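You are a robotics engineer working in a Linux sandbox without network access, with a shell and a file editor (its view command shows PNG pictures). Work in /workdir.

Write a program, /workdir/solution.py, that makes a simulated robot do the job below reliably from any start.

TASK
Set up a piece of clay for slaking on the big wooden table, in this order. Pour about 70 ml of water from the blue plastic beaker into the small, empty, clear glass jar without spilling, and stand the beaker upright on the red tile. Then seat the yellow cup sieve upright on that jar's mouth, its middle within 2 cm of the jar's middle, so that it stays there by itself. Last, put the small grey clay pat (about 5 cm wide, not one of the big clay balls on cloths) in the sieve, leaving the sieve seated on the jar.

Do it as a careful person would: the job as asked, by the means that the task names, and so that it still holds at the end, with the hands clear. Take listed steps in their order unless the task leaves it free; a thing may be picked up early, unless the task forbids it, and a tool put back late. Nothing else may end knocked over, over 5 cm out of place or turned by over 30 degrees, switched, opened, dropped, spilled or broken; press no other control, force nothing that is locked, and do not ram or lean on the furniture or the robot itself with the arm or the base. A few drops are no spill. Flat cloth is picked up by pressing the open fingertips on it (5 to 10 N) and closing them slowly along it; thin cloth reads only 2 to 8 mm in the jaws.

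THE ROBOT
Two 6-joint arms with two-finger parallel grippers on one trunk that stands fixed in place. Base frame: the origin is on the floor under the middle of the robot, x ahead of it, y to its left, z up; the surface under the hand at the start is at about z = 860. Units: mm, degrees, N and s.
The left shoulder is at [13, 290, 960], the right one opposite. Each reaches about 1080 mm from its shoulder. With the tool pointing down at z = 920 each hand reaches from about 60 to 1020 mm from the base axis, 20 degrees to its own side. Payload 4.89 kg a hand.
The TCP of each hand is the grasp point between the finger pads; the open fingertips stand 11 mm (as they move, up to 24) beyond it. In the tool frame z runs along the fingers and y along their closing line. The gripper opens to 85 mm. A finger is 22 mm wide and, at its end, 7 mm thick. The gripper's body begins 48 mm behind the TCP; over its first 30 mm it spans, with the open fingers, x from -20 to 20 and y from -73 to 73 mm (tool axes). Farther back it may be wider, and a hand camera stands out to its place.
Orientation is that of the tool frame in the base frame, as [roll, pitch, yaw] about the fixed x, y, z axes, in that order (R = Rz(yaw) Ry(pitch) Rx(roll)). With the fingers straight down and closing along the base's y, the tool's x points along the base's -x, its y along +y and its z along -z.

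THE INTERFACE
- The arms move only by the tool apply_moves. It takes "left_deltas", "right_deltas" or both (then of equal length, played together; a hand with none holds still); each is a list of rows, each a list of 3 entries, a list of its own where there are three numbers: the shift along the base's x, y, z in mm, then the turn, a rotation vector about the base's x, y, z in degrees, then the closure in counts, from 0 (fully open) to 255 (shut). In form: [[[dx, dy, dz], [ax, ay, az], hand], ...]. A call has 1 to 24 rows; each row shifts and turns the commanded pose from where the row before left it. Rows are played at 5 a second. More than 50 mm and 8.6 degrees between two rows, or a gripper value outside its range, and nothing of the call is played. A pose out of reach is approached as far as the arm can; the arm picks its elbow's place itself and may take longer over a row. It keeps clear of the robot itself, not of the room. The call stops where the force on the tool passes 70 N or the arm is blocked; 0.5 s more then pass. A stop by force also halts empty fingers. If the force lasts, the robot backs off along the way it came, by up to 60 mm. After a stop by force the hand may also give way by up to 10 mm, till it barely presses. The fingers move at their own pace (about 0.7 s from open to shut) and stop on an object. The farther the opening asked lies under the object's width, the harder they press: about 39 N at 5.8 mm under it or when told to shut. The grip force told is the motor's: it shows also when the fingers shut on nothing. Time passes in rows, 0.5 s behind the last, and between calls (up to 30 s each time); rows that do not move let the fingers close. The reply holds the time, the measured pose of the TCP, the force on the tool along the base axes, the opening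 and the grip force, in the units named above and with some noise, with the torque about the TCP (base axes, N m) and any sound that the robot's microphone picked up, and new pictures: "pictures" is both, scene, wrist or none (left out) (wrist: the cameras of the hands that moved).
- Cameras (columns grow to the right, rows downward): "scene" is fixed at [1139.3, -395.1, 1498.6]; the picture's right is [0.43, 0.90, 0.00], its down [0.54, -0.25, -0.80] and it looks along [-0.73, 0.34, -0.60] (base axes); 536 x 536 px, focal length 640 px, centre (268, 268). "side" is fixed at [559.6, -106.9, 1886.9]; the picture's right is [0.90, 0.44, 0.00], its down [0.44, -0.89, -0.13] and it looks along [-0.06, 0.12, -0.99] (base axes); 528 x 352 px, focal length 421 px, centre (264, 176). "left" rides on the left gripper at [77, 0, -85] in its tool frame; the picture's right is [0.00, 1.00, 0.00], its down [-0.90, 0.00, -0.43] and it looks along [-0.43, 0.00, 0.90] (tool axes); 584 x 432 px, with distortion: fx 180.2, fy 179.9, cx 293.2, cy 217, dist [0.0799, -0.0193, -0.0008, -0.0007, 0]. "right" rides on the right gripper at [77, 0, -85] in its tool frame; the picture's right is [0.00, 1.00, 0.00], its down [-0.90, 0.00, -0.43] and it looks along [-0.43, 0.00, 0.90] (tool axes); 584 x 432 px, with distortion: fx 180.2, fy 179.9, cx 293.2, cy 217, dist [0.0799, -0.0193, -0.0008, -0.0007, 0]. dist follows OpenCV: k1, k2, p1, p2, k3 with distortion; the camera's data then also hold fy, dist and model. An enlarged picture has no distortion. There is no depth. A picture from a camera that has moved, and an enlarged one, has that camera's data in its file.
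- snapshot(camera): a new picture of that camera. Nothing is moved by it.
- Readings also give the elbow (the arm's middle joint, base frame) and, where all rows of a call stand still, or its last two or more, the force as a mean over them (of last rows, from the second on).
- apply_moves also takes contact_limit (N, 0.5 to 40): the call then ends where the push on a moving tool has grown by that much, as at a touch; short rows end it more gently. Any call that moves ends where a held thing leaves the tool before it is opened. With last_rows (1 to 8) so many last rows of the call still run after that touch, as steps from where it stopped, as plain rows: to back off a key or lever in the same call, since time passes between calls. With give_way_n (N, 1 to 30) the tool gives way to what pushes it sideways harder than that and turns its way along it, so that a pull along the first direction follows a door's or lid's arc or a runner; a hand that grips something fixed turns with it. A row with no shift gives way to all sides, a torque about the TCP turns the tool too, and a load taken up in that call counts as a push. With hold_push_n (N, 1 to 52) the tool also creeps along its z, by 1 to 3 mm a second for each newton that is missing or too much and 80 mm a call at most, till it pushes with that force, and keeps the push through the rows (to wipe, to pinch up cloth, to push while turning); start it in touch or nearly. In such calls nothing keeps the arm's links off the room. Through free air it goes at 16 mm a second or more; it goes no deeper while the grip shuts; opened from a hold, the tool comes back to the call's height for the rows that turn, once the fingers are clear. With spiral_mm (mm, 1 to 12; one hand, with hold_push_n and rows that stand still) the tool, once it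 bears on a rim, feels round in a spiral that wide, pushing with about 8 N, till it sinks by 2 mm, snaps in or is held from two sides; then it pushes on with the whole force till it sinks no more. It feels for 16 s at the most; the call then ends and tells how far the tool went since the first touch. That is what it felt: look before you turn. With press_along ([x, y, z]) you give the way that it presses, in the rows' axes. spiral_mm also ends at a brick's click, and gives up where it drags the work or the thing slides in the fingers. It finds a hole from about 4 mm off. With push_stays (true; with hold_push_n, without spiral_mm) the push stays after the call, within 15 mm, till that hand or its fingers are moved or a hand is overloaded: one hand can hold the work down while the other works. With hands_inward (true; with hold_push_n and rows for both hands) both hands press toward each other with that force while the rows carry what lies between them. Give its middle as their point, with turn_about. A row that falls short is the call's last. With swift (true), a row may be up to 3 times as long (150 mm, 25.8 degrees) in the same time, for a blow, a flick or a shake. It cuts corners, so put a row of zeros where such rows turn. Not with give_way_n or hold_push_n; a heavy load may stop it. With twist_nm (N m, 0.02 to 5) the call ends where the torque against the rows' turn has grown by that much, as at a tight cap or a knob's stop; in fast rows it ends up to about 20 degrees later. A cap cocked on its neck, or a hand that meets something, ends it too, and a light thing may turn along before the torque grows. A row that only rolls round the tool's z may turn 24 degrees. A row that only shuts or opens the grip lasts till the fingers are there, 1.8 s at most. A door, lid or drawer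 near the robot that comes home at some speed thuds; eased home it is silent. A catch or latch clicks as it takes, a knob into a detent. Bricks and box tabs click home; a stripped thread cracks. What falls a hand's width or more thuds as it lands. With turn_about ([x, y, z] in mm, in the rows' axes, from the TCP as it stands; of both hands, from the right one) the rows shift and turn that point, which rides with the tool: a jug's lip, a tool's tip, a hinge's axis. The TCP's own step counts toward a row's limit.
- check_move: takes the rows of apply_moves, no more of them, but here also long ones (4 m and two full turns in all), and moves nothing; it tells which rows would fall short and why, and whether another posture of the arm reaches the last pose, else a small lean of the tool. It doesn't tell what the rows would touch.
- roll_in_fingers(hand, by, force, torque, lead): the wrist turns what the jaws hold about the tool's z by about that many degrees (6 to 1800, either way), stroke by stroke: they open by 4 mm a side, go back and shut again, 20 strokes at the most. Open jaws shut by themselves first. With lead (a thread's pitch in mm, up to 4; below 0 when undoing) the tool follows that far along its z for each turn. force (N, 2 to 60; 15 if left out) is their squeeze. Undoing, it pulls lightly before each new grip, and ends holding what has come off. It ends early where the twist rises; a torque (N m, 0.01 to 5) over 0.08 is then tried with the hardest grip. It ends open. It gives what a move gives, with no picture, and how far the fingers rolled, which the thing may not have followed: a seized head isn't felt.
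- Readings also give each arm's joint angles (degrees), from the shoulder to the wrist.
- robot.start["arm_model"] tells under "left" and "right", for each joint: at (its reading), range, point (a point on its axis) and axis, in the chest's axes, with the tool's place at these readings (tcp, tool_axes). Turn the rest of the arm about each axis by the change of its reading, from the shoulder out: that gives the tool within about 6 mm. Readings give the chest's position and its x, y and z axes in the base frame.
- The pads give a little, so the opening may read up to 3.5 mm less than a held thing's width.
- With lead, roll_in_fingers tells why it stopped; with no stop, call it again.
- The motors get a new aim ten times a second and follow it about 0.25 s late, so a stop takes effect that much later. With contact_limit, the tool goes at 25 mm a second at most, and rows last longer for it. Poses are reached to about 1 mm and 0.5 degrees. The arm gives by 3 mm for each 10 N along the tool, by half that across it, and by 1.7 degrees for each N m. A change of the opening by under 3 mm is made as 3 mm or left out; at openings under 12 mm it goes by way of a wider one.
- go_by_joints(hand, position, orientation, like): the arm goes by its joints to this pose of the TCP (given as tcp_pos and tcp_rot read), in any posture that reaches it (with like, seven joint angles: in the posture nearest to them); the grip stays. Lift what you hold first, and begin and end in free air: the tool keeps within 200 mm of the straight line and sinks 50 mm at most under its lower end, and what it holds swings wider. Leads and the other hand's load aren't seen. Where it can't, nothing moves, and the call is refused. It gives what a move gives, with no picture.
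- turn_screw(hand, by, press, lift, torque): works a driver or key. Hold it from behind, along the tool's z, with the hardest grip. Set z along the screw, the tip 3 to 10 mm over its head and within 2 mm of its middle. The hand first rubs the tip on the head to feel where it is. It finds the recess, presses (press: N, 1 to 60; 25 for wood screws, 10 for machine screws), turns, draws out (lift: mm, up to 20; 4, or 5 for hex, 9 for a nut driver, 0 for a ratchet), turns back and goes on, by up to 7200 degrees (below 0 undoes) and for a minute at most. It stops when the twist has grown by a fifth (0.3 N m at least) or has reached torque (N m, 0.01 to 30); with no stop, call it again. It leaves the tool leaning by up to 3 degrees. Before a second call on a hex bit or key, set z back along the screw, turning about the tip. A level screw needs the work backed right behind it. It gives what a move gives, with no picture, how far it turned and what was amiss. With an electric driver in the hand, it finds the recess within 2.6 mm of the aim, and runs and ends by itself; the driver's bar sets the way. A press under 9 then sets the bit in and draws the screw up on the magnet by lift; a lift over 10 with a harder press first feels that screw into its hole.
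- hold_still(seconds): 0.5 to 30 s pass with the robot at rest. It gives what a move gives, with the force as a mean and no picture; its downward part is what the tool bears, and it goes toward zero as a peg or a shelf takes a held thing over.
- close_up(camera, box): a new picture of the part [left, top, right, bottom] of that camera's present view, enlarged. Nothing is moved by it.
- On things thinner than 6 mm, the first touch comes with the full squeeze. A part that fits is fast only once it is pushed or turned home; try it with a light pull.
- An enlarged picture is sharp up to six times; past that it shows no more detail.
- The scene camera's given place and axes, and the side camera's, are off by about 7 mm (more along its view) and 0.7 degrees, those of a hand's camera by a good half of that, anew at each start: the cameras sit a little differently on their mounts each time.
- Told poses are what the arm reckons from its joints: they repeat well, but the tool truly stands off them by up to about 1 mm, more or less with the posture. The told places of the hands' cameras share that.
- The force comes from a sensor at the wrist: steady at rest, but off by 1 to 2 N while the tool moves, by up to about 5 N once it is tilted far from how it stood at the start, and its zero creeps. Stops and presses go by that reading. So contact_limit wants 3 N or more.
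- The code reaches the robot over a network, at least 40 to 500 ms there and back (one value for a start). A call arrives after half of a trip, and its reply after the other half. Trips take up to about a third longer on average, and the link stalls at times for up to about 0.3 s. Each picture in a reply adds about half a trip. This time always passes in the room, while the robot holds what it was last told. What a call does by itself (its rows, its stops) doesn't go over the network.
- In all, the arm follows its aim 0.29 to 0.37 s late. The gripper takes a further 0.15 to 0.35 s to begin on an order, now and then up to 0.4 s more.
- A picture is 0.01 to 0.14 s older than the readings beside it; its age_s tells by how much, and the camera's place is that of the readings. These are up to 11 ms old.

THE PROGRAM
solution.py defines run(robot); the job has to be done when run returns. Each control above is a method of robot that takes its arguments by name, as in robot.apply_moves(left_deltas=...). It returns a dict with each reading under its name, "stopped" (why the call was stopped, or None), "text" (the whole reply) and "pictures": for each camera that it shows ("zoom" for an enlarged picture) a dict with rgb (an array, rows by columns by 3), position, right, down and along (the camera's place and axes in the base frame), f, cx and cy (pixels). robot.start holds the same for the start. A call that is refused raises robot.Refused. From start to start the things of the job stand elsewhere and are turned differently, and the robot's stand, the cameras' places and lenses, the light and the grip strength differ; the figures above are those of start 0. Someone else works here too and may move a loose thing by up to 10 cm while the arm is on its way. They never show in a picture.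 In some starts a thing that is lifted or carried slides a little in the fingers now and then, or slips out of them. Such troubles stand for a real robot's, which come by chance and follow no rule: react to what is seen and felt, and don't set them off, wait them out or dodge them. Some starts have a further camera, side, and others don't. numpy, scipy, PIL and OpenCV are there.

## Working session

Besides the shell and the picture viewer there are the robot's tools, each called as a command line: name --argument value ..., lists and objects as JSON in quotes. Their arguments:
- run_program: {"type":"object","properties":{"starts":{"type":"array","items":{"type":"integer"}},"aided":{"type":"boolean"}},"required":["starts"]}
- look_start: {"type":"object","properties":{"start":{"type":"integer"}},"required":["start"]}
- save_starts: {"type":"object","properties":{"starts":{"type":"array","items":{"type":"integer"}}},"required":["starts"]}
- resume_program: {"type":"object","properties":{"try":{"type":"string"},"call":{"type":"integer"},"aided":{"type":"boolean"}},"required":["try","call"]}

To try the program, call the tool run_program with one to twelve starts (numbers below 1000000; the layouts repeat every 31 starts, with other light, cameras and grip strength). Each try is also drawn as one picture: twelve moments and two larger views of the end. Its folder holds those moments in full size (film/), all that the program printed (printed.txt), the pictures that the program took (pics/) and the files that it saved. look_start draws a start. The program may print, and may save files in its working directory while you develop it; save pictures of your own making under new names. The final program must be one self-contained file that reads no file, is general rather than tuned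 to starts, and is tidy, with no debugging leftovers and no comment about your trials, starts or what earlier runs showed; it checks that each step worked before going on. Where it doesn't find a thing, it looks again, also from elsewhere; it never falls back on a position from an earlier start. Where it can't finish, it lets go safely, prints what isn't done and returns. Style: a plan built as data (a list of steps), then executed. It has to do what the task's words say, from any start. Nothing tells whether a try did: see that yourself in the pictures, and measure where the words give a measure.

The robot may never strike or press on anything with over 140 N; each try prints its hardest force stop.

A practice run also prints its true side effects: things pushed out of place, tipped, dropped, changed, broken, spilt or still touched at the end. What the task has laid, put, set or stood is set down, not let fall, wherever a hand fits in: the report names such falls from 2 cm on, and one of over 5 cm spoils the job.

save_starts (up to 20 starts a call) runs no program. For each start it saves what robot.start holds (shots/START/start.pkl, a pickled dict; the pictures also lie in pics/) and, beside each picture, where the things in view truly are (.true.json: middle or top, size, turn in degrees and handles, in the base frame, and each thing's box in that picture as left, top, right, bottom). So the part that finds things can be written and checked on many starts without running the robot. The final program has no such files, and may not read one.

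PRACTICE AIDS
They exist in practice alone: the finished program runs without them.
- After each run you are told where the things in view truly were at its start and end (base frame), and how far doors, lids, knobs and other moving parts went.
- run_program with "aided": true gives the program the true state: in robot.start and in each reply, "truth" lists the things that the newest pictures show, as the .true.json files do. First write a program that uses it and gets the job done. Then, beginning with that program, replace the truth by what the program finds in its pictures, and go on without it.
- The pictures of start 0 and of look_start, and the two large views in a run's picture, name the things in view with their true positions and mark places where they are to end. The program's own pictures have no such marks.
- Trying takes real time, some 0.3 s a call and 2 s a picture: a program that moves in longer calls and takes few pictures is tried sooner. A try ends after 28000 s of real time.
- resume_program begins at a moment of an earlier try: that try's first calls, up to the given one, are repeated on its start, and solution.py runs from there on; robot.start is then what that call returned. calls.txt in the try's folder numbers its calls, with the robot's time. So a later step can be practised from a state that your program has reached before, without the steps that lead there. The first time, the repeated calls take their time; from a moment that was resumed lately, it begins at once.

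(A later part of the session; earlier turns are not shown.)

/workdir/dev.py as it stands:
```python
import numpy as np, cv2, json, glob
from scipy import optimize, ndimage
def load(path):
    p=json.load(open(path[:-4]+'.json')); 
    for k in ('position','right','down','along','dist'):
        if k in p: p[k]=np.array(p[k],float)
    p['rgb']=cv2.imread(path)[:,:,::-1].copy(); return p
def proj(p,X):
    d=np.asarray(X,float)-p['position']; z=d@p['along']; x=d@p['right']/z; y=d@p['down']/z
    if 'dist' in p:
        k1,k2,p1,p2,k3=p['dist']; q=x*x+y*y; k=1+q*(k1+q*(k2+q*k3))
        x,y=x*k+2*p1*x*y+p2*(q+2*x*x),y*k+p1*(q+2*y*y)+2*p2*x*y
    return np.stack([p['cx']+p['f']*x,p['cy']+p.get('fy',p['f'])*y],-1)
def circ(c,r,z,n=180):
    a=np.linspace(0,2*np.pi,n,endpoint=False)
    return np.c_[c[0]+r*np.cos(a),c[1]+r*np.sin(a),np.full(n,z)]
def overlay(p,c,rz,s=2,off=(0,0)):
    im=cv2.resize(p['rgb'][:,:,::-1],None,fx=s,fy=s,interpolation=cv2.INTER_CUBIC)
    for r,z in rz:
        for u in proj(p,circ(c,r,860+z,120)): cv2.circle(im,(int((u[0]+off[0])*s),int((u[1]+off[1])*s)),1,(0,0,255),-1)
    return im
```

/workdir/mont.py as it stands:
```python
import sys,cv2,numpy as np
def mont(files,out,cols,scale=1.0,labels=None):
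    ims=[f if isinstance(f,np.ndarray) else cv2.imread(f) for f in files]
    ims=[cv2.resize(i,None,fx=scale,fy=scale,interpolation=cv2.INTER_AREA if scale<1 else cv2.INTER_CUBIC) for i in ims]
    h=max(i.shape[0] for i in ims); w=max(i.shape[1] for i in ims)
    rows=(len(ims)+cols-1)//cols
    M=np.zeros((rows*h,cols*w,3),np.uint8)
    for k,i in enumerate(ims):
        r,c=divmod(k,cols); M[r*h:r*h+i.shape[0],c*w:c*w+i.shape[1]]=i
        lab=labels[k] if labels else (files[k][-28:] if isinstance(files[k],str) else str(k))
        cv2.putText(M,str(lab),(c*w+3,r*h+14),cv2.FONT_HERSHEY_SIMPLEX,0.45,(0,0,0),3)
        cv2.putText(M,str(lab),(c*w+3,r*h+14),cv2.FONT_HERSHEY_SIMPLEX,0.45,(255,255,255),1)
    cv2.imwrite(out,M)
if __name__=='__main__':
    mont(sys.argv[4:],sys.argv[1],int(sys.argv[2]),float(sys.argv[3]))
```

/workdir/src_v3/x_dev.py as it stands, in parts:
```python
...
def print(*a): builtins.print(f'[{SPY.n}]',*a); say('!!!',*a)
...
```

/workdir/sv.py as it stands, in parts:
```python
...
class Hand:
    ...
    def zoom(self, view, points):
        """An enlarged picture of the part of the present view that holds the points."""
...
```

View /workdir/runs/027_start131/film.png

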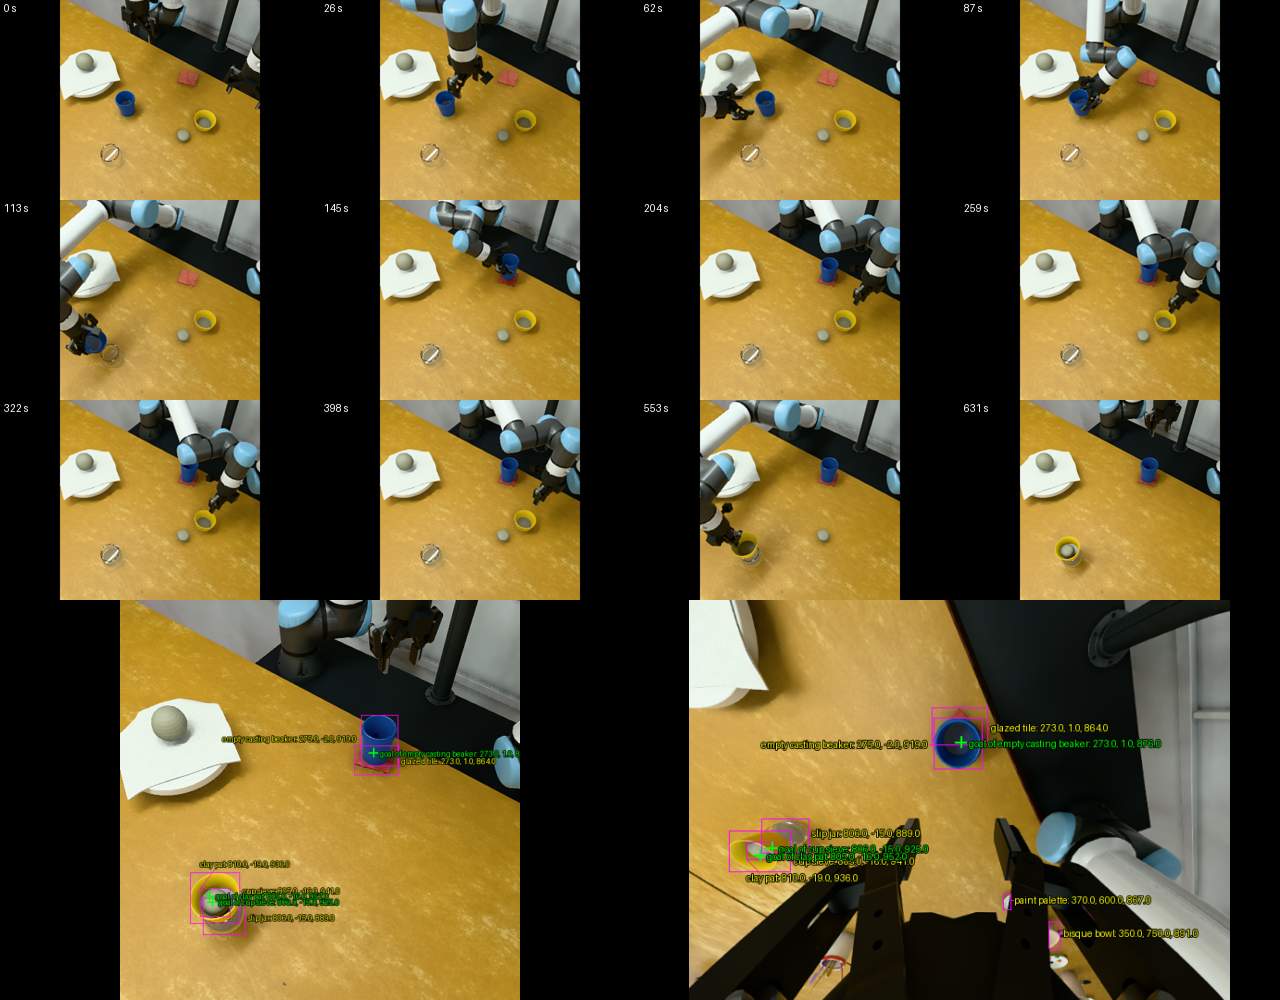

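```bash
cd /workdir && python3 - <<'EOF'
import glob,json,numpy as np
fs=sorted(glob.glob('runs/027_start131/pics/*zoom.png'))
for f in fs:
    n=int(f[-12:-9])
    if 120<n<500:
        j=json.load(open(f[:-4]+'.json')); print(n,np.round(j['position']).astype(int).tolist(),end='; ')
from mont import mont
sel=[f for f in fs if 125<int(f[-12:-9])<260]
mont(sel[:20],'/tmp/m.png',5,0.55)
EOF
```

```text
122 [505, -10, 1060]; 127 [291, -16, 1070]; 138 [243, 28, 1273]; 143 [335, 191, 1080]; 148 [343, 200, 1028]; 149 [343, 200, 1028]; 155 [453, 228, 1237]; 156 [453, 228, 1237]; 157 [453, 228, 1237]; 158 [453, 228, 1237]; 162 [443, 188, 1238]; 163 [443, 188, 1238]; 164 [443, 188, 1238]; 165 [443, 188, 1238]; 170 [472, 159, 1238]; 171 [472, 159, 1238]; 172 [472, 159, 1238]; 173 [472, 159, 1238]; 177 [473, 159, 1211]; 178 [473, 159, 1210]; 184 [348, 145, 1080]; 188 [360, 142, 1028]; 189 [360, 142, 1028]; 190 [360, 142, 1028]; 191 [360, 142, 1028]; 197 [438, 156, 1210]; 202 [347, 145, 1081]; 207 [360, 142, 1027]; 208 [360, 142, 1027]; 209 [360, 142, 1027]; 210 [360, 142, 1027]; 216 [437, 158, 1210]; 221 [348, 145, 1081]; 225 [359, 142, 1027]; 226 [359, 142, 1027]; 227 [359, 142, 1027]; 229 [359, 142, 1027]; 234 [438, 157, 1210]; 241 [348, 145, 1081]; 245 [360, 142, 1026]; 246 [360, 142, 1026]; 247 [360, 142, 1026]; 248 [360, 142, 1026]; 254 [438, 158, 1211]; 259 [348, 144, 1081]; 263 [358, 142, 1027]; 264 [358, 142, 1027]; 265 [358, 142, 1027]; 266 [358, 142, 1027]; 272 [438, 157, 1211]; 277 [348, 146, 1081]; 282 [358, 142, 1027]; 283 [358, 142, 1027]; 284 [358, 142, 1027]; 285 [358, 142, 1027]; 290 [438, 156, 1210]; 296 [348, 145, 1081]; 300 [359, 142, 1027]; 301 [359, 142, 1027]; 302 [359, 142, 1027]; 303 [359, 142, 1027]; 309 [438, 157, 1210]; 315 [348, 144, 1080]; 319 [359, 142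, 1027]; 320 [359, 142, 1027]; 321 [359, 142, 1027]; 322 [359, 142, 1027]; 328 [438, 157, 1210]; 333 [348, 145, 1081]; 337 [359, 141, 1027]; 338 [359, 141, 1027]; 339 [359, 141, 1027]; 340 [359, 141, 1027]; 346 [437, 156, 1210]; 351 [348, 145, 1081]; 355 [359, 142, 1026]; 356 [359, 142, 1026]; 364 [369, 140, 1005]; 368 [586, 19, 1011]; 371 [586, 19, 1011]; 372 [586, 19, 1011]; 376 [666, -188, 1012]; 379 [666, -188, 1012]; 380 [666, -188, 1012]; 385 [796, 16, 1041]; 388 [796, 16, 1041]; 392 [892, -77, 1079]; 395 [892, -77, 1078]; 403 [892, -77, 1077]; 416 [748, -172, 1081]; 421 [736, -172, 1028]; 428 [724, -169, 1005]; 432 [659, -113, 1008]; 435 [659, -113, 1008]; 436 [659, -113, 1008]; 441 [648, 61, 1009]; 444 [648, 61, 1009]; 445 [648, 61, 1009]; 451 [800, -70, 1038]; 454 [800, -70, 1038]; 460 [767, -108, 1083]; 463 [767, -108, 1083]; 472 [702, -78, 1247]; 477 [461, 105, 1057]; 482 [468, 108, 1002]; 494 [620, -17, 1070]; 
```

View /tmp/m.png

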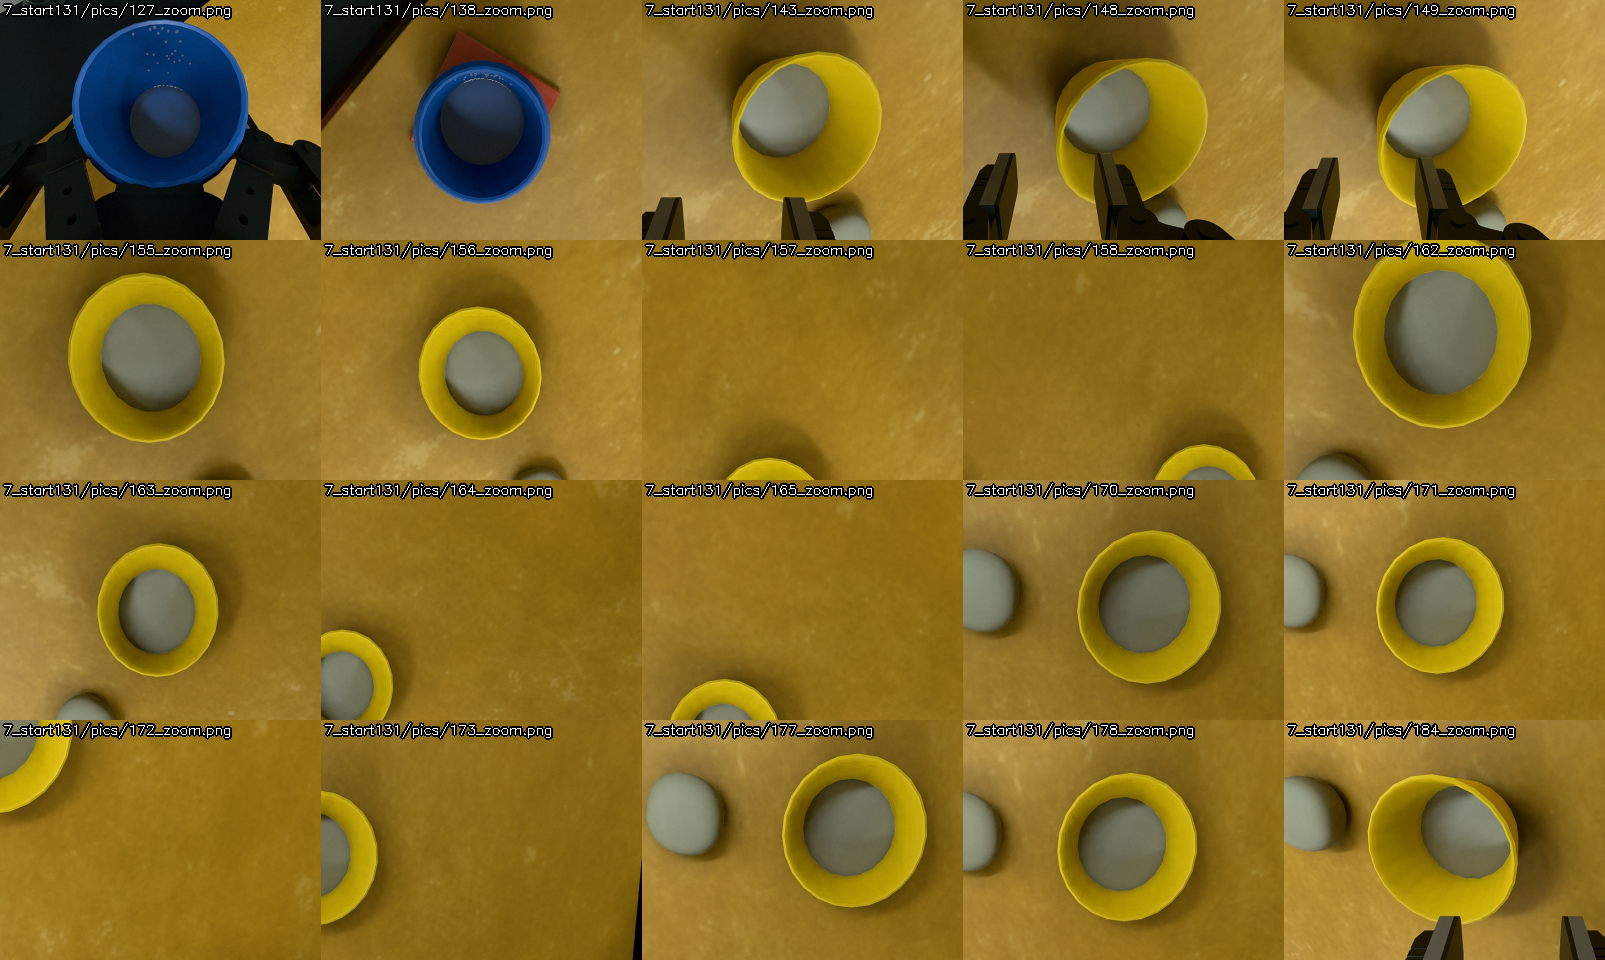

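```bash
cd /workdir && md5sum solution.py && ls runs | tail -30 && wc -l solution.py && cat t_wet.py && cat t_jar.py && cat mont.py
```

```text
1b4609b41332c24ed9281780a1e11919  solution.py
025_start46
025_start51
025_start52
025_start53
025_start54
025_start55
026_start112
026_start113
026_start114
026_start115
026_start116
026_start117
026_start118
026_start119
026_start120
026_start121
026_start122
026_start123
027_start124
027_start125
027_start126
027_start127
027_start128
027_start129
027_start130
027_start131
027_start132
027_start135
027_start137
027_start139
1217 solution.py
"""python3 t_wet.py out cols glob: the table round the jar, from the film's frame before the sieve is seated"""
import sv,sys,glob,json,re; from sv import *
from dev import load
from mont import mont
ims=[];lab=[]
for g in sys.argv[3:]:
  for d in sorted(glob.glob(g)):
    n=int(d.split('start')[1])%31
    y=[t for f in glob.glob(f'shots/{n}/**/*.true.json',recursive=True) for t in [x for v in json.load(open(f)).values() if isinstance(v,list) for x in v if isinstance(x,dict)] if 'slip jar' in t['name']][0]['centre'][1]
    jar=np.array([806.,float(y),TABLE,0,0])
    p=load(d+'/pics/000_scene.png')
    f=sorted(glob.glob(d+'/film/*.png'))[-1]
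    im=cv2.imread(f); s=im.shape[0]/p['rgb'].shape[0]
    v=View(p,np.zeros(6)); u=v.project(jar[None,:3]+15*UP)[0]*s; u[0]+=(im.shape[1]-p['rgb'].shape[1]*s)/2
    r=int(85*s)
    im=cv2.copyMakeBorder(im,r,r,r,r,cv2.BORDER_CONSTANT)
    c=im[int(u[1]):int(u[1])+2*r,int(u[0]):int(u[0])+2*r]
    ims.append(cv2.resize(c,(260,260),interpolation=cv2.INTER_CUBIC)); lab.append(d[5:])
mont(ims,sys.argv[1],int(sys.argv[2]),1,lab)
"""python3 t_jar.py out run:y...: the jar after the pour, seen past the held sieve, with rings at 15/20/25 mm"""
import sv,sys,glob,json,re; from sv import *
from dev import load
from mont import mont
ims=[];lab=[]
for spec in sys.argv[2:]:
    d,y=spec.split(':'); d='runs/'+d; jar=np.array([806.,float(y),TABLE,0,0])
    c=[]
    for f in sorted(glob.glob(d+'/pics/*zoom.png')):
        v=View(load(f),np.zeros(6)); h,w=v.rgb.shape[:2]
        u=v.project(placed(ring(40,30),jar))
        far=np.linalg.norm((v.position-jar[:3])[:2])
        if not (np.linalg.norm(u.mean(0)-[w/2,h/2])<110 and far>125 and v.position[2]<1120): continue
        t=tints(v); blue=(t['beaker']>.2).mean()
        yellow=np.mean(v.sample(t['pat'],placed(ring(42,95),jar),1)<.2)
        if blue>.05 or yellow>.6: continue
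        p,sh=measure(v,'jar',jar,STANDING)
        c.append((f,v,p,sh,far))
    print(d,[(x[0][-12:-9],round(float(x[3]),2),round(x[4])) for x in c])
    c=[x for x in c if int(x[0][-12:-9])>115]
    if not c: continue
    f,v,p,sh,_=c[0]
    im=v.rgb[:,:,::-1].copy()
    for r,z,col in ((37,15,(255,0,0)),(37,20,(0,0,255)),(37,25,(0,160,0))):
        for u in v.project(placed(ring(r,z,40),p)): cv2.circle(im,(int(round(u[0])),int(round(u[1]))),1,col,-1)
    ims.append(im); lab.append(d[5:]+' '+f[-12:-9])
mont(ims,sys.argv[1],3,1,lab)
import sys,cv2,numpy as np
def mont(files,out,cols,scale=1.0,labels=None):
    ims=[f if isinstance(f,np.ndarray) else cv2.imread(f) for f in files]
    ims=[cv2.resize(i,None,fx=scale,fy=scale,interpolation=cv2.INTER_AREA if scale<1 else cv2.INTER_CUBIC) for i in ims]
    h=max(i.shape[0] for i in ims); w=max(i.shape[1] for i in ims)
    rows=(len(ims)+cols-1)//cols
    M=np.zeros((rows*h,cols*w,3),np.uint8)
    for k,i in enumerate(ims):
        r,c=divmod(k,cols); M[r*h:r*h+i.shape[0],c*w:c*w+i.shape[1]]=i
        lab=labels[k] if labels else (files[k][-28:] if isinstance(files[k],str) else str(k))
        cv2.putText(M,str(lab),(c*w+3,r*h+14),cv2.FONT_HERSHEY_SIMPLEX,0.45,(0,0,0),3)
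        cv2.putText(M,str(lab),(c*w+3,r*h+14),cv2.FONT_HERSHEY_SIMPLEX,0.45,(255,255,255),1)
    cv2.imwrite(out,M)
if __name__=='__main__':
    mont(sys.argv[4:],sys.argv[1],int(sys.argv[2]),float(sys.argv[3]))
```

```bash
cd /workdir && cat runs/027_start131/printed.txt; ls runs/027_start131; ls runs/027_start131/film
```

```text
About 67 ml have gone into the jar.
Could not yet seat the sieve on the jar: the sieve does not stay where it was seen
Could not yet seat the sieve on the jar: the sieve does not stay where it was seen
Could not yet seat the sieve on the jar: the sieve does not come to rest where it should
All steps are done.
calls.txt
film
film.png
pics
printed.txt
solution.py
00_0s.png
01_26s.png
02_62s.png
03_87s.png
04_113s.png
05_145s.png
06_204s.png
07_259s.png
08_322s.png
09_398s.png
10_553s.png
11_631s.png
```

```bash
cd /workdir && sed -n 1,620p solution.py
```

```text
"""Set up clay for slaking: pour 70 ml into the jar, seat the sieve on it, put the clay pat in the sieve.

Units are mm, degrees and ml.  A tool pose is the 6-vector (x, y, z, heading, roll, pitch): the heading is
the bearing of the hand camera's side of the tool, roll and pitch lean the tool away from straight down.
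"""
import contextlib
import itertools
import math
from collections import namedtuple

import cv2
import numpy as np
from scipy import ndimage, optimize
from scipy.spatial.transform import Rotation

TABLE = 860.0
UP = np.array([0.0, 0.0, 1.0])
DOSE = 70.0

# Outlines of the round things, as (radius, height) rings from the foot up.
PROFILES = {
    "beaker": ((35.0, 0.0), (42.8, 88.0), (42.8, 92.2), (39.8, 100.0)),
    "jar": ((40.0, 0.0), (40.0, 45.0), (36.5, 58.0)),
    "sieve": ((35.0, 0.0), (45.8, 46.0)),
    "pat": ((17.0, 0.0), (24.0, 5.0), (26.3, 14.0), (24.0, 23.0), (17.0, 28.0)),
    "tile": ((55.0, 0.0), (55.0, 9.0)),
}
RADIUS = {name: max(r for r, _ in rings) for name, rings in PROFILES.items()}
HEIGHT = {name: rings[-1][1] for name, rings in PROFILES.items()}
TILE_SIDE = 90.0
# A load is carried no higher than this over what lies under it, so that it comes to no harm if it slips.
CARRY = 22.0


class Setback(Exception):
    """A step did not work out."""


class NoWay(Setback):
    """The working arm cannot get there."""


def bearing(degrees):
    return np.array([math.cos(math.radians(degrees)), math.sin(math.radians(degrees)), 0.0])


def unit(v):
    return v / np.linalg.norm(v, axis=-1, keepdims=True)


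def dot(a, b):
    return np.sum(a * b, axis=-1)


def turn(vector):
    return Rotation.from_rotvec(vector, degrees=True).as_matrix()


def swing(a, b):
    """The shortest rotation vector that takes direction a to direction b."""
    axis = np.cross(a, b)
    size = np.linalg.norm(axis)
    return axis * math.degrees(math.atan2(size, a @ b)) / max(size, 1e-9)


# --------------------------------------------------------------------------------------------- seeing

class View:
    """A picture with its camera; the mount's error is a shift and a turn in the camera's own axes."""

    def __init__(self, picture, mount):
        self.rgb = np.ascontiguousarray(picture["rgb"])
        self.focal = np.array([picture["f"], picture.get("fy", picture["f"])])
        self.centre = np.array([picture["cx"], picture["cy"]]) - 0.5
        self.dist = np.array(picture.get("dist", np.zeros(5)), float)
        left, _, right = np.linalg.svd(np.c_[picture["right"], picture["down"], picture["along"]])
        self.told = np.array(picture["position"], float), left @ right
        self.correct(mount)

    def correct(self, mount):
        position, axes = self.told
        self.position = position + axes @ mount[:3]
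        self.axes = axes @ turn(mount[3:])

    def project(self, points):
        local = (points - self.position) @ self.axes
        depth = np.maximum(local[..., 2], 1e-3)
        x, y = local[..., 0] / depth, local[..., 1] / depth
        k1, k2, p1, p2, k3 = self.dist
        q = x * x + y * y
        gain = 1 + q * (k1 + q * (k2 + q * k3))
        pixels = np.stack([x * gain + 2 * p1 * x * y + p2 * (q + 2 * x * x),
                           y * gain + 2 * p2 * x * y + p1 * (q + 2 * y * y)], -1) * self.focal + self.centre
        pixels[q > 4.5] = -1e4
        return pixels

    def sample(self, image, points, outside=0.0):
        pixels = self.project(points)
        return ndimage.map_coordinates(image, [pixels[..., 1], pixels[..., 0]], order=1, cval=outside)

    def top_down(self, image, grid):
        pixels = self.project(grid).astype(np.float32)
        return cv2.remap(image, pixels[..., 0], pixels[..., 1], cv2.INTER_LINEAR)

    def bare_table(self, margin):
        smooth = cv2.GaussianBlur(self.rgb, (0, 0), 0.8)
        hue, saturation, value = cv2.split(cv2.cvtColor(smooth, cv2.COLOR_RGB2HSV_FULL))
        wood = (saturation > 80) & (value > 45) & (hue > 10) & (hue < 55)
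        if wood.any():
            wood &= abs(hue - np.median(hue[wood])) < 9
        return cv2.erode(wood.astype(np.uint8), np.ones((margin, margin), np.uint8))


def level_grid(middle, reach, step, z):
    offsets = np.arange(-reach, reach + step / 2, step)
    x, y = np.meshgrid(middle[0] + offsets, middle[1] + offsets, indexing="ij")
    return np.dstack([x, y, np.full_like(x, z)])


def grain_matches(a, b):
    """Rays, in each camera's own axes, to spots of the table's grain that both views show."""
    step, half, slack = 1.5, 16, 10
    grid = level_grid((a.position + b.position) / 2, 390, step, TABLE)
    grains, shown = [], []
    for view in (a, b):
        grey = view.top_down(np.log(view.rgb.astype(np.float32) @ np.float32([0.2, 0.4, 0.4]) + 20), grid)
        grains.append(cv2.GaussianBlur(grey, (0, 0), 1.3) - cv2.GaussianBlur(grey, (0, 0), 6))
        shown.append(view.top_down(view.bare_table(5) * 255, grid) > 200)
    wide = half + slack
    usable = ndimage.minimum_filter(shown[0] & shown[1], 2 * wide + 1, mode="constant")
    rays = []
    for i, j in np.argwhere(usable[::18, ::18]) * 18:
        score = cv2.matchTemplate(grains[1][i - wide:i + wide + 1, j - wide:j + wide + 1],
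                                  grains[0][i - half:i + half + 1, j - half:j + half + 1], cv2.TM_CCOEFF_NORMED)
        u, v = np.unravel_index(score.argmax(), score.shape)
        if score[u, v] > 0.6 and min(u, v) > 0 and max(u, v) < 2 * slack:
            peak = np.array([u + peak_offset(*score[u - 1:u + 2, v]), v + peak_offset(*score[u, v - 1:v + 2])])
            match = grid[i, j] + step * np.r_[peak - slack, 0]
            rays.append([(grid[i, j] - a.position) @ a.axes, (match - b.position) @ b.axes])
    return np.reshape(rays, (-1, 2, 3))


def peak_offset(before, at, after):
    return (before - after) / np.minimum(2 * (before + after - 2 * at), -1e-9)


def mount_error(views):
    """The camera mount's error that makes the table's grain agree between the views."""
    pairs = [(a, b, grain_matches(a, b)) for a, b in itertools.combinations(views, 2)]

    def misfit(mount):
        for view in views:
            view.correct(mount)
        parts = [mount[:3] / 4, mount[3:] / 0.4]
        for a, b, rays in pairs:
            spots = []
            for view, ray in ((a, rays[:, 0]), (b, rays[:, 1])):
                ray = ray @ view.axes.T
                spots.append(view.position[:2] + ray[:, :2] * (TABLE - view.position[2]) / ray[:, 2:])
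            parts.append((spots[0] - spots[1]).ravel() / 1.5)
        return np.concatenate(parts)

    mount = optimize.least_squares(misfit, np.zeros(6), loss="soft_l1").x
    misfit(mount)
    return mount, sum(len(rays) for _, _, rays in pairs)


def ring(radius, z, count=72):
    angle = np.linspace(0, 2 * np.pi, count, endpoint=False)
    return np.c_[radius * np.cos(angle), radius * np.sin(angle), np.full(count, z)]


def body_points(name):
    return np.vstack([ring(r, z) for r, z in PROFILES[name]])


def placed(points, place):
    """A thing's own points in the base frame; a place is its foot's middle and its lean about x and y."""
    return place[:3] + points @ turn([place[3], place[4], 0]).T


def lean_of(place):
    return math.hypot(place[3], place[4])


def silhouette(view, points, place, count=120):
    """Evenly spaced points of a convex thing, in its own frame, that make up its outline in a view."""
    pixels = view.project(placed(points, place))
    hull = cv2.convexHull(pixels.astype(np.float32), returnPoints=False)[:, 0]
    hull = np.r_[hull, hull[0]]
    run = np.r_[0, np.cumsum(np.linalg.norm(np.diff(pixels[hull], axis=0), axis=1))]
    even = np.linspace(0, run[-1], count, endpoint=False)
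    return np.array([np.interp(even, run, column) for column in points[hull].T]).T


def find_edges(view, image, curve, slack, least, line_width=None):
    """Where the image falls outward across a closed curve, or shows a dark line: pixels, normals, which were found."""
    pixels = view.project(curve)
    along = np.roll(pixels, -1, axis=0) - np.roll(pixels, 1, axis=0)
    normals = unit(along[:, ::-1] * [1, -1] + 1e-9)
    normals *= np.sign(np.sum(normals * (pixels - pixels.mean(axis=0))))
    scale = view.focal[0] / np.median((curve - view.position) @ view.axes[:, 2])
    blur = max(1.0, 0.35 * (line_width or 1.0) * scale)
    reach = math.ceil(slack * scale) + 1
    pad = math.ceil(4 * blur)
    offsets = np.arange(-reach - pad, reach + pad + 1)
    spots = pixels[:, None] + offsets[:, None] * normals[:, None]
    profile = ndimage.map_coordinates(image, [spots[..., 1], spots[..., 0]], order=1, cval=np.nan)
    if line_width:
        strength = ndimage.gaussian_filter1d(profile, blur, order=2) * blur ** 2 * 2
    else:
        strength = -ndimage.gaussian_filter1d(profile, blur, order=1) * blur * 2.5
    strength = np.nan_to_num(strength[:, pad:-pad])
    index = np.arange(len(curve))
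    best = np.argmax(strength[:, 1:-1], axis=1) + 1
    around = [strength[index, best + k] for k in (-1, 0, 1)]
    found = (around[1] > least) & (around[1] >= np.maximum(around[0], around[2]))
    shift = best - reach + np.where(found, peak_offset(*around), 0)
    return pixels + shift[:, None] * normals, normals / scale, found


def fit_curves(view, curves_at, guess, spread, slacks):
    """Fit a model's curves to a view's edges.  Returns the values and, for each curve, the share that agrees.

    curves_at(values) lists (curve as a function of the values, image, least edge strength, line width).
    """
    values = guess = np.array(guess, float)
    for slack in slacks:
        edges = [(curve, *find_edges(view, image, curve(values), slack, least, width))
                 for curve, image, least, width in curves_at(values)]

        def misses(model):
            return [dot(view.project(curve(model)) - pixels, normals)[found] for curve, pixels, normals, found in edges]

        def costs(model):
            miss = np.concatenate(misses(model)) * 8 / slack
            return np.r_[np.sign(miss) * np.sqrt(np.log1p(miss * miss)) * slack / 8, (model - guess) / spread * 0.5]

        values = optimize.least_squares(costs, values, x_scale=spread, max_nfev=25).x
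    return values, [np.sum(abs(miss) < 0.6 * slacks[-1]) / len(edge[3]) for miss, edge in zip(misses(values), edges)]


def tints(view):
    """For each thing an image that is high on it; the glass jar shows only as its rim's dark line."""
    red, green, blue = cv2.split(cv2.GaussianBlur(view.rgb.astype(np.float32), (0, 0), 0.7))
    return {"beaker": (blue - red) / (blue + red + 30),
            "water": np.minimum(red, green) / (blue + 8),
            "tile": (red + blue - 2 * green) / (red + green + blue + 30),
            "sieve": (green - blue) * (1 / (abs(red - blue) + 20) + 0.5 / (green + blue + 20)),
            "pat": blue / (red + 8),
            "jar": np.log(red + 20)}


def ramp(image, low, high):
    return np.clip((image - low) / (high - low), 0, 1).astype(np.float32)


def redness(tint):
    return ramp(tint["tile"], 0.03, 0.1) * ramp(tint["beaker"], 0.0, -0.1) * ramp(tint["jar"], 4.0, 4.4)


def likeness(view, name, grid):
    """How much a view looks like the thing standing on each spot of a level grid."""
    offsets = np.arange(-90, 91, grid[1, 0, 0] - grid[0, 0, 0])
    distance = np.hypot(*np.meshgrid(offsets, offsets))

    def mean(image, height, inner, outer):
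        kernel = ((distance >= inner) & (distance <= outer)).astype(np.float32)
        return cv2.filter2D(view.top_down(image, grid + height * UP), -1, kernel / kernel.sum())

    tint = tints(view)
    wood = view.bare_table(1).astype(np.float32)
    lit = ramp(tint["jar"], 3.8, 4.2)
    grey = ramp(tint["pat"], 0.5, 0.65) * ramp(tint["pat"], 1.3, 1.1) * ramp(tint["tile"], 0.1, 0.05) * lit
    yellow = ramp(tint["sieve"] - np.median(tint["sieve"][wood > 0]), 0.06, 0.14) * ramp(tint["pat"], 0.5, 0.35) * lit
    if name == "beaker":
        blue = ramp(tint["beaker"], 0.0, 0.3)
        return (mean(blue, 92, 0, 42) + mean(blue, 0, 0, 35)) / 2 - mean(blue, 46, 70, 90) / 2
    if name == "tile":
        return mean(redness(tint), 9, 0, 50) - mean(redness(tint), 9, 68, 85)
    if name == "sieve":
        cover = (mean(yellow, 46, 34, 45) + mean(yellow + grey, 46, 0, 45) + mean(yellow + grey, 0, 0, 35)) / 3
        return np.minimum(cover, 2 * mean(yellow, 46, 0, 45)) - mean(yellow + grey, 23, 60, 75) / 2
    if name == "pat":
        return mean(grey, 14, 0, 25) - 2 * mean(grey + yellow, 14, 34, 46)
    dark = ramp(cv2.morphologyEx(tint["jar"], cv2.MORPH_BLACKHAT, np.ones((7, 7))), 0.03, 0.25)
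    contrast = mean(dark, 57.5, 33.5, 36.5) - np.maximum(mean(dark, 57.5, 41, 47), mean(dark, 57.5, 23, 29))
    return contrast * ramp(mean(wood, 57.5, 0, 55), 0.2, 0.5)


def candidates(views, name, middle, reach):
    """The likeliest places of a thing around a spot and at its height, best first."""
    grid = level_grid(middle, reach + 90, 2.0, middle[2])
    score = sum(np.maximum(likeness(view, name, grid), 0) ** 2 for view in views)
    score[(np.linalg.norm(grid - middle, axis=-1) > reach) | (grid[..., 0] < 150)] = 0
    found = []
    while len(found) < 3 and score.max() > 0.03:
        found.append(grid.reshape(-1, 3)[score.argmax()])
        score[np.linalg.norm(grid - found[-1], axis=-1) < 70] = 0
    return [np.r_[foot, 0, 0] for foot in found]


# How far a place may differ from its guess: for a thing upright at a known height, one that leans, and one held.
STANDING = np.array([10, 10, 0.03, 0.03, 0.03])
LEANING = np.array([10, 10, 2, 5, 5])
LOOSE = np.array([10, 10, 10, 3, 3])
EDGE_STRENGTH = {"beaker": 0.15, "sieve": 0.05, "pat": 0.1}


def outline(view, name, tint, place):
    """The curve by which a round thing is measured, as fit_curves takes it."""
    if name == "jar":
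        return lambda values: placed(ring(34.9, 57.5, 120), values), tint[name], 0.15, 2.0
    points = silhouette(view, body_points(name), place)
    return lambda values: placed(points, values), tint[name], EDGE_STRENGTH[name], None


def measure_tile(view, guess):
    red = redness(tints(view))
    square = ring(1.0, 0.0, 120)
    square *= TILE_SIDE / 2 / abs(square).max(axis=1, keepdims=True)

    def curves(_):
        return [(lambda v: square @ turn(v[2] * UP).T + [v[0], v[1], TABLE + HEIGHT["tile"] - 2], red, 0.3, None)]

    fits = [fit_curves(view, curves, [*guess[:2], angle], np.full(3, 10), (14, 8, 4, 3)) for angle in range(0, 90, 15)]
    values, (share,) = max(fits, key=lambda fit: fit[1])
    return np.r_[values[:2], guess[2:]], share


def measure(view, name, guess, spread):
    """A thing's exact place near a guess, and the share of its outline that the view bears out."""
    if name == "tile":
        return measure_tile(view, guess)
    tint = tints(view)
    fits = [fit_curves(view, lambda values: [outline(view, name, tint, values)], guess, spread, slacks)
            for slacks in ((5, 3, 2), (14, 8, 4, 2))]
    place, (share,) = max(fits, key=lambda fit: fit[1])
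    return place, share


def locate(view, name, guess):
    """A thing's place near a guess, or None.  The sieve is also known when it leans on the jar or lies on its side."""
    enough = 0.4 if name == "jar" else 0.6
    place, share = measure(view, name, guess, LEANING if lean_of(guess) > 1 else STANDING)
    if name == "sieve" and share < enough:
        lying = [np.r_[guess[:3] - 23 * bearing(way) + 36 * UP, 82 * bearing(way + 90)[:2]]
                 for way in range(0, 360, 30)]
        fits = [measure(view, name, other, LEANING) for other in (lying if guess[2] < TABLE + 2 else [guess])]
        place, share = max(fits, key=lambda fit: fit[1])
    return place if share >= enough else None


def holds_pat(view, sieve):
    """Whether the pat's shaded edge shows as a dark ring on the sieve's evenly grey mesh."""
    grid = level_grid(sieve, 50, 0.5, sieve[2] + 4)
    light = cv2.GaussianBlur(view.top_down(tints(view)["jar"], grid), (0, 0), 1)
    dark = cv2.morphologyEx(light, cv2.MORPH_BLACKHAT, cv2.getStructuringElement(cv2.MORPH_ELLIPSE, (41, 41)))
    return np.percentile(dark[np.linalg.norm(grid[..., :2] - sieve[:2], axis=-1) < 28], 95) > 0.2


# ---------------------------------------------------------------------------------------------- water

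BEAKER_FLOOR = 3.0
LIP_RADIUS = 38.5
# The beaker's inner radius at its foot, and its growth with the height.
BORE, TAPER = 31.75, 0.05


def water_line(place, depth):
    """Where a level water surface, `depth` over the middle of the beaker's foot, meets the beaker's wall."""
    rim, up = ring(1.0, 0.0, 90), turn([place[3], place[4], 0])[2]
    z = np.maximum((depth - BORE * (rim @ up)) / (up[2] + TAPER * (rim @ up)), BEAKER_FLOOR)[:, None]
    return placed(rim * (BORE + TAPER * z) + z * UP, place)


def volume_at(tilt, depth):
    """The water under such a surface in the tilted beaker."""
    z = np.linspace(BEAKER_FLOOR, HEIGHT["beaker"], 400)
    r, (cos, sin, _) = BORE + TAPER * z, bearing(max(tilt, 1))
    edge = np.clip((z * cos - depth) / (r * sin), -1, 1)
    return np.mean(r * r * (np.arccos(edge) - edge * np.sqrt(1 - edge * edge))) * np.ptp(z) / 1000


def lip_height(tilt):
    return bearing(tilt) @ [HEIGHT["beaker"], -BORE - TAPER * HEIGHT["beaker"], 0]


def tilt_for(volume, head):
    """The tilt at which so much water stands `head` over the lip."""
    tilts = np.arange(5.0, 100.0, 0.5)
    return np.interp(-volume, [-volume_at(tilt, lip_height(tilt) + head) for tilt in tilts], tilts)


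def gauge(view, guess):
    """The held beaker's place, the share of its outline that shows and, if that can be read, its water.

    Seen from above the outline does not tell the beaker's lean, but outline and water line together do.
    """
    tint = tints(view)
    place, share = measure(view, "beaker", guess, np.r_[LOOSE[:3], STANDING[3:]])

    def curves(values):
        return [outline(view, "beaker", tint, values), (lambda v: water_line(v, v[5]), tint["water"], 0.08, None)]

    depths = np.linspace(bearing(lean_of(place)) @ [BEAKER_FLOOR, -15, 0], lip_height(lean_of(place)) * 0.85, 80)
    wet = np.array([np.mean(np.minimum(view.sample(tint["water"], water_line(place, z)), 0.3)) for z in depths])
    depth = depths[np.argmax(wet < (wet.max() + wet.min()) / 2)]
    values, shares = fit_curves(view, curves, np.r_[place, depth], np.r_[LOOSE, 20], (14, 10, 7, 4, 2))
    if shares[1] < 0.5:
        return place, share, None
    return values[:5], max(share, shares[0]), volume_at(lean_of(values), values[5]) if lean_of(values) < 15 else None


# ------------------------------------------------------------------------------------ arms and motion

TOOL_DOWN = np.diag([1.0, -1.0, -1.0])
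COLUMN = np.array([[-70.0, 0.0, z, 45.0] for z in range(860, 1500, 50)])
FINGER_BALLS = np.array([[0, side * y, z, r] for side in (1, -1)
                         for y, z, r in ((46, 2, 13), (48, -18, 14), (60, -40, 16), (59, -66, 17))], float)
HAND_BALLS = np.array([[0, 0, -88, 36], [0, 0, -120, 40], [0, 0, -160, 42], [0, 0, -200, 42], [0, 0, -242, 45],
                       [0, 0, -275, 42], [77, 0, -90, 25], [-42, 0, -92, 24]], float)
GRIPPER_CORNERS = np.array([[a * x, b * y, z] for a in (1, -1) for b in (1, -1)
                            for x, y, z in ((11, 55, 18), (20, 73, -48), (20, 40, -70))], float)


def tool_axes(poses):
    poses = np.asarray(poses, float)
    zero = np.zeros_like(poses[..., 3])
    heading = turn(np.stack([zero, zero, poses[..., 3]], -1))
    return heading @ turn(np.stack([poses[..., 4], poses[..., 5], zero], -1)) @ TOOL_DOWN


def shifted(pose, shift):
    return np.r_[pose[:3] + shift, pose[3:]]


def backed(pose, distance):
    """The pose drawn back along the fingers."""
    return shifted(pose, -distance * tool_axes(pose)[:, 2])


def line(*poses):
    """A finely sampled path through the poses."""
    path = [poses[0]]
    for a, b in zip(poses, poses[1:]):
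        count = math.ceil(max(np.linalg.norm((b - a)[:3]) / 20, np.linalg.norm((b - a)[3:]) / 5, 1))
        path.extend(np.linspace(a, b, count + 1)[1:])


class Arm:
    """Closed-form kinematics of one arm in its elbow-up posture, with its links as balls."""

    def __init__(self, start, name):
        model = start["arm_model"][name]
        point, axis = np.array(model["point"]), np.array(model["axis"])
        self.name = name
        self.side = axis[0][2]
        self.base = point[0] + start["chest position"]
        self.ranges = np.array(model["range"])[[1, 3, 4, 6]] + [[4, -4], [10, -8], [6, -6], [6, -6]]
        self.upper = np.linalg.norm(np.cross(point[3] - point[1], axis[1]))
        self.fore = np.linalg.norm(point[4] - point[3])
        self.offset = (point[5] - point[0]) @ axis[1]
        link = (point[6] - point[5]) @ axis[5]
        self.link = abs(link)
        self.tool = np.linalg.norm(model["tcp"] - point[5] - link * axis[5])

    def solve(self, position, axes):
        """For many tool poses: whether each is in reach, the plane's bearing, the last joint, the links' balls."""
        x, z = axes[:, :, 0], axes[:, :, 2]
        wrist = position - self.tool * z
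        out = wrist - self.base
        span = np.hypot(out[:, 0], out[:, 1])
        plane = np.arctan2(out[:, 1], out[:, 0]) - np.arcsin(np.clip(self.offset / span, -1, 1))
        ahead = np.c_[np.cos(plane), np.sin(plane), 0 * plane]
        across = np.cross(UP, ahead)
        link = unit(np.cross(z, across))
        knee = wrist - self.link * link
        end = knee - self.offset * across
        r, h = dot(end - self.base, ahead), (end - self.base)[:, 2]
        stretch = (r * r + h * h - self.upper ** 2 - self.fore ** 2) / (2 * self.upper * self.fore)
        bend = np.arccos(np.clip(stretch, -1, 1))
        lift = np.arctan2(r, h) - np.arctan2(self.fore * np.sin(bend), self.upper + self.fore * np.cos(bend))
        flex = lift + bend + np.pi / 2 - np.arctan2(dot(link, ahead), link[:, 2])
        twist = np.arctan2(dot(np.cross(x, link), z), -dot(link, x))
        joints = np.degrees(np.c_[lift, bend, flex, twist])
        reached = np.all((joints > self.ranges[:, 0]) & (joints < self.ranges[:, 1]), axis=1)
        reached &= (span > abs(self.offset) + 90) & (abs(dot(z, across)) < 0.93) & (abs(plane) < 1.6)
        elbow = self.base + self.upper * (ahead * np.sin(lift)[:, None] + UP * np.cos(lift)[:, None])

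        def balls(a, b, count, radius):
            centres = np.linspace(a, b, count, axis=1)
            return np.dstack([centres, np.full(centres.shape[:2], radius)])

        shoulder = self.base + 0 * elbow
        upper = np.hstack([balls(shoulder - 80 * UP, shoulder, 2, 70), balls(shoulder, elbow, 8, 60)
                           + np.c_[self.offset * across, 0 * span][:, None]])
        wrists = np.hstack([balls(wrist - 50 * link, knee - 35 * link, 3, 44),
                            balls(knee, end - 25 * self.side * across, 4, 45)])
        return reached, np.degrees(plane), joints[:, 3], upper, balls(elbow, end, 9, 43), wrists

    def pose_of(self, position, axes):
        """The pose vector of a tool frame, its heading unwrapped to the last joint's range."""
        lean = swing(-UP, axes[:, 2])
        x = turn(-lean) @ axes[:, 0]
        heading = math.degrees(math.atan2(x[1], x[0]))
        _, plane, twist, *_ = self.solve(position[None], axes[None])
        heading += 360 * round((plane[0] + 180 - twist[0] - heading) / 360)
        return np.r_[position, heading, (turn(-heading * UP) @ lean)[:2]]

    def pose(self, position, heading, roll=0.0, pitch=0.0):
        return self.pose_of(np.asarray(position, float), tool_axes([0, 0, 0, heading, roll, pitch]))


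def gaps_between(a, b):
    """The least gap between two sets of balls, pose by pose."""
    distance = np.linalg.norm(a[:, :, None, :3] - b[:, None, :, :3], axis=-1)
    return (distance - a[:, :, None, 3] - b[:, None, :, 3]).min(axis=(1, 2))


class Room:
    """What stands on the table: the job's things as cylinders, all else as a hull carved from the views."""

    CELL = 10.0
    CORNER = np.array([190.0, -850.0, TABLE + 10])
    SHAPE = (90, 170, 20)

    def __init__(self):
        self.places = {}
        self.unseen = np.ones(self.SHAPE, bool)
        self.cells = self.CORNER + self.CELL * np.moveaxis(np.indices(self.SHAPE), 0, -1)
        self.field = None

    def carve(self, view):
        """Cells through which a view shows bare table are empty."""
        self.unseen[self.unseen] = view.sample(view.bare_table(3).astype(np.float32), self.cells[self.unseen]) < 0.9

    def settle(self):
        """Turn the hull into a distance field, leaving out the job's things and what has no support."""
        for name, place in self.places.items():
            self.unseen[np.linalg.norm(self.cells[:, :, 0, :2] - place[:2], axis=-1) < RADIUS[name] + 25] = False
        solid = self.unseen.copy()
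        solid[:, :, 0] = ndimage.binary_opening(solid[:, :, 0], np.ones((2, 2)))
        for k in range(1, self.SHAPE[2]):
            solid[:, :, k] &= ndimage.binary_dilation(solid[:, :, k - 1], iterations=2)
        solid = np.pad(solid, ((0, 0), (0, 0), (0, 15)))
        self.field = ndimage.distance_transform_edt(~solid) * self.CELL - self.CELL / 2

    def gaps(self, balls, ignore=()):
        """The gap between each ball and the nearest thing other than the table."""
        index = (balls[..., :3] - self.CORNER) / self.CELL
        inside = np.clip(index, 0, np.array(self.field.shape) - 1)
        gap = ndimage.map_coordinates(self.field, np.moveaxis(inside, -1, 0), order=1)
        gap = np.hypot(np.maximum(gap, 0), np.linalg.norm(index - inside, axis=-1) * self.CELL)
        for name, foot in self.places.items():
            if name not in ignore:
                beside = np.linalg.norm(balls[..., :2] - foot[:2], axis=-1) - RADIUS[name]
                above = balls[..., 2] - foot[2] - HEIGHT[name]
                gap = np.minimum(gap, np.hypot(np.maximum(beside, 0), np.maximum(above, 0)))
        return gap - balls[..., 3]


class Hand:
    """One arm with its camera: plans collision-free paths, plays them and takes pictures."""

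    # Paces, as the most that a row shifts and turns.
    BRISK, CARRYING, TIPPING, POURING = (45.0, 8.0), (18.0, 6.0), (28.0, 7.0), (20.0, 3.0)
    SLOW, GENTLE, CREEP = (10.0, 3.0), (2.5, 1.0), (1.0, 1.0)

    def __init__(self, robot, name, room):
        self.robot, self.name, self.room = robot, name, room
        self.arm = Arm(robot.start, name)
        self.reply = robot.start
        self.closure = 0
        self.mount = np.zeros(6)
        self.other = None
        self.load = np.zeros((0, 4))
        (position, axes), picture = self.frame, robot.start["pictures"][name]
        in_tool = {key: picture[key] @ axes for key in ("right", "down", "along")}
        self.eye = View({**picture, **in_tool, "position": (picture["position"] - position) @ axes}, self.mount)

    def reading(self, key):
        return np.array(self.reply[f"{self.name}_{key}"], float)

    @property
    def gap(self):
        return float(self.reading("finger_gap"))

    @property
    def frame(self):
        return self.reading("tcp_pos"), Rotation.from_euler("xyz", self.reading("tcp_rot"), degrees=True).as_matrix()

    @property
    def pose(self):
        return self.arm.pose_of(*self.frame)

    def carry_height(self, pose):
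        """The TCP's height at which the load, leaning as in a pose, just clears the table."""
        return TABLE + CARRY - np.min(self.load[:, :3] @ tool_axes(pose)[2] - self.load[:, 3] + 2)

    def shown(self, poses, points):
        """For each pose, the share of the points that the camera would show past the gripper and its load."""
        free = np.ones(self.eye.rgb.shape[:2], np.float32)
        for part in (GRIPPER_CORNERS, self.load[:, :3]):
            cover = cv2.convexHull(self.eye.project(part).astype(np.int32))
            cv2.polylines(cv2.fillConvexPoly(free, cover, 0), [cover], True, 0, 20)
        return self.eye.sample(free, (points - poses[:, None, :3]) @ tool_axes(poses)).mean(axis=1)

    def balls(self, poses):
        """Whether a path is in reach, and balls that cover the arm's parts, the gripper, the fingers and the load."""
        position, axes = poses[:, :3], tool_axes(poses)
        reached, _, twist, upper, fore, wrists = self.arm.solve(position, axes)

        def carried(local):
            centres = position[:, None] + local[:, :3] @ axes.transpose(0, 2, 1)
            return np.dstack([centres, np.broadcast_to(local[:, 3], centres.shape[:2])])

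        reached = reached.all() and np.all(abs(np.diff(twist)) < 90)
        return reached, upper, fore, wrists, carried(HAND_BALLS), carried(FINGER_BALLS), carried(self.load)
```

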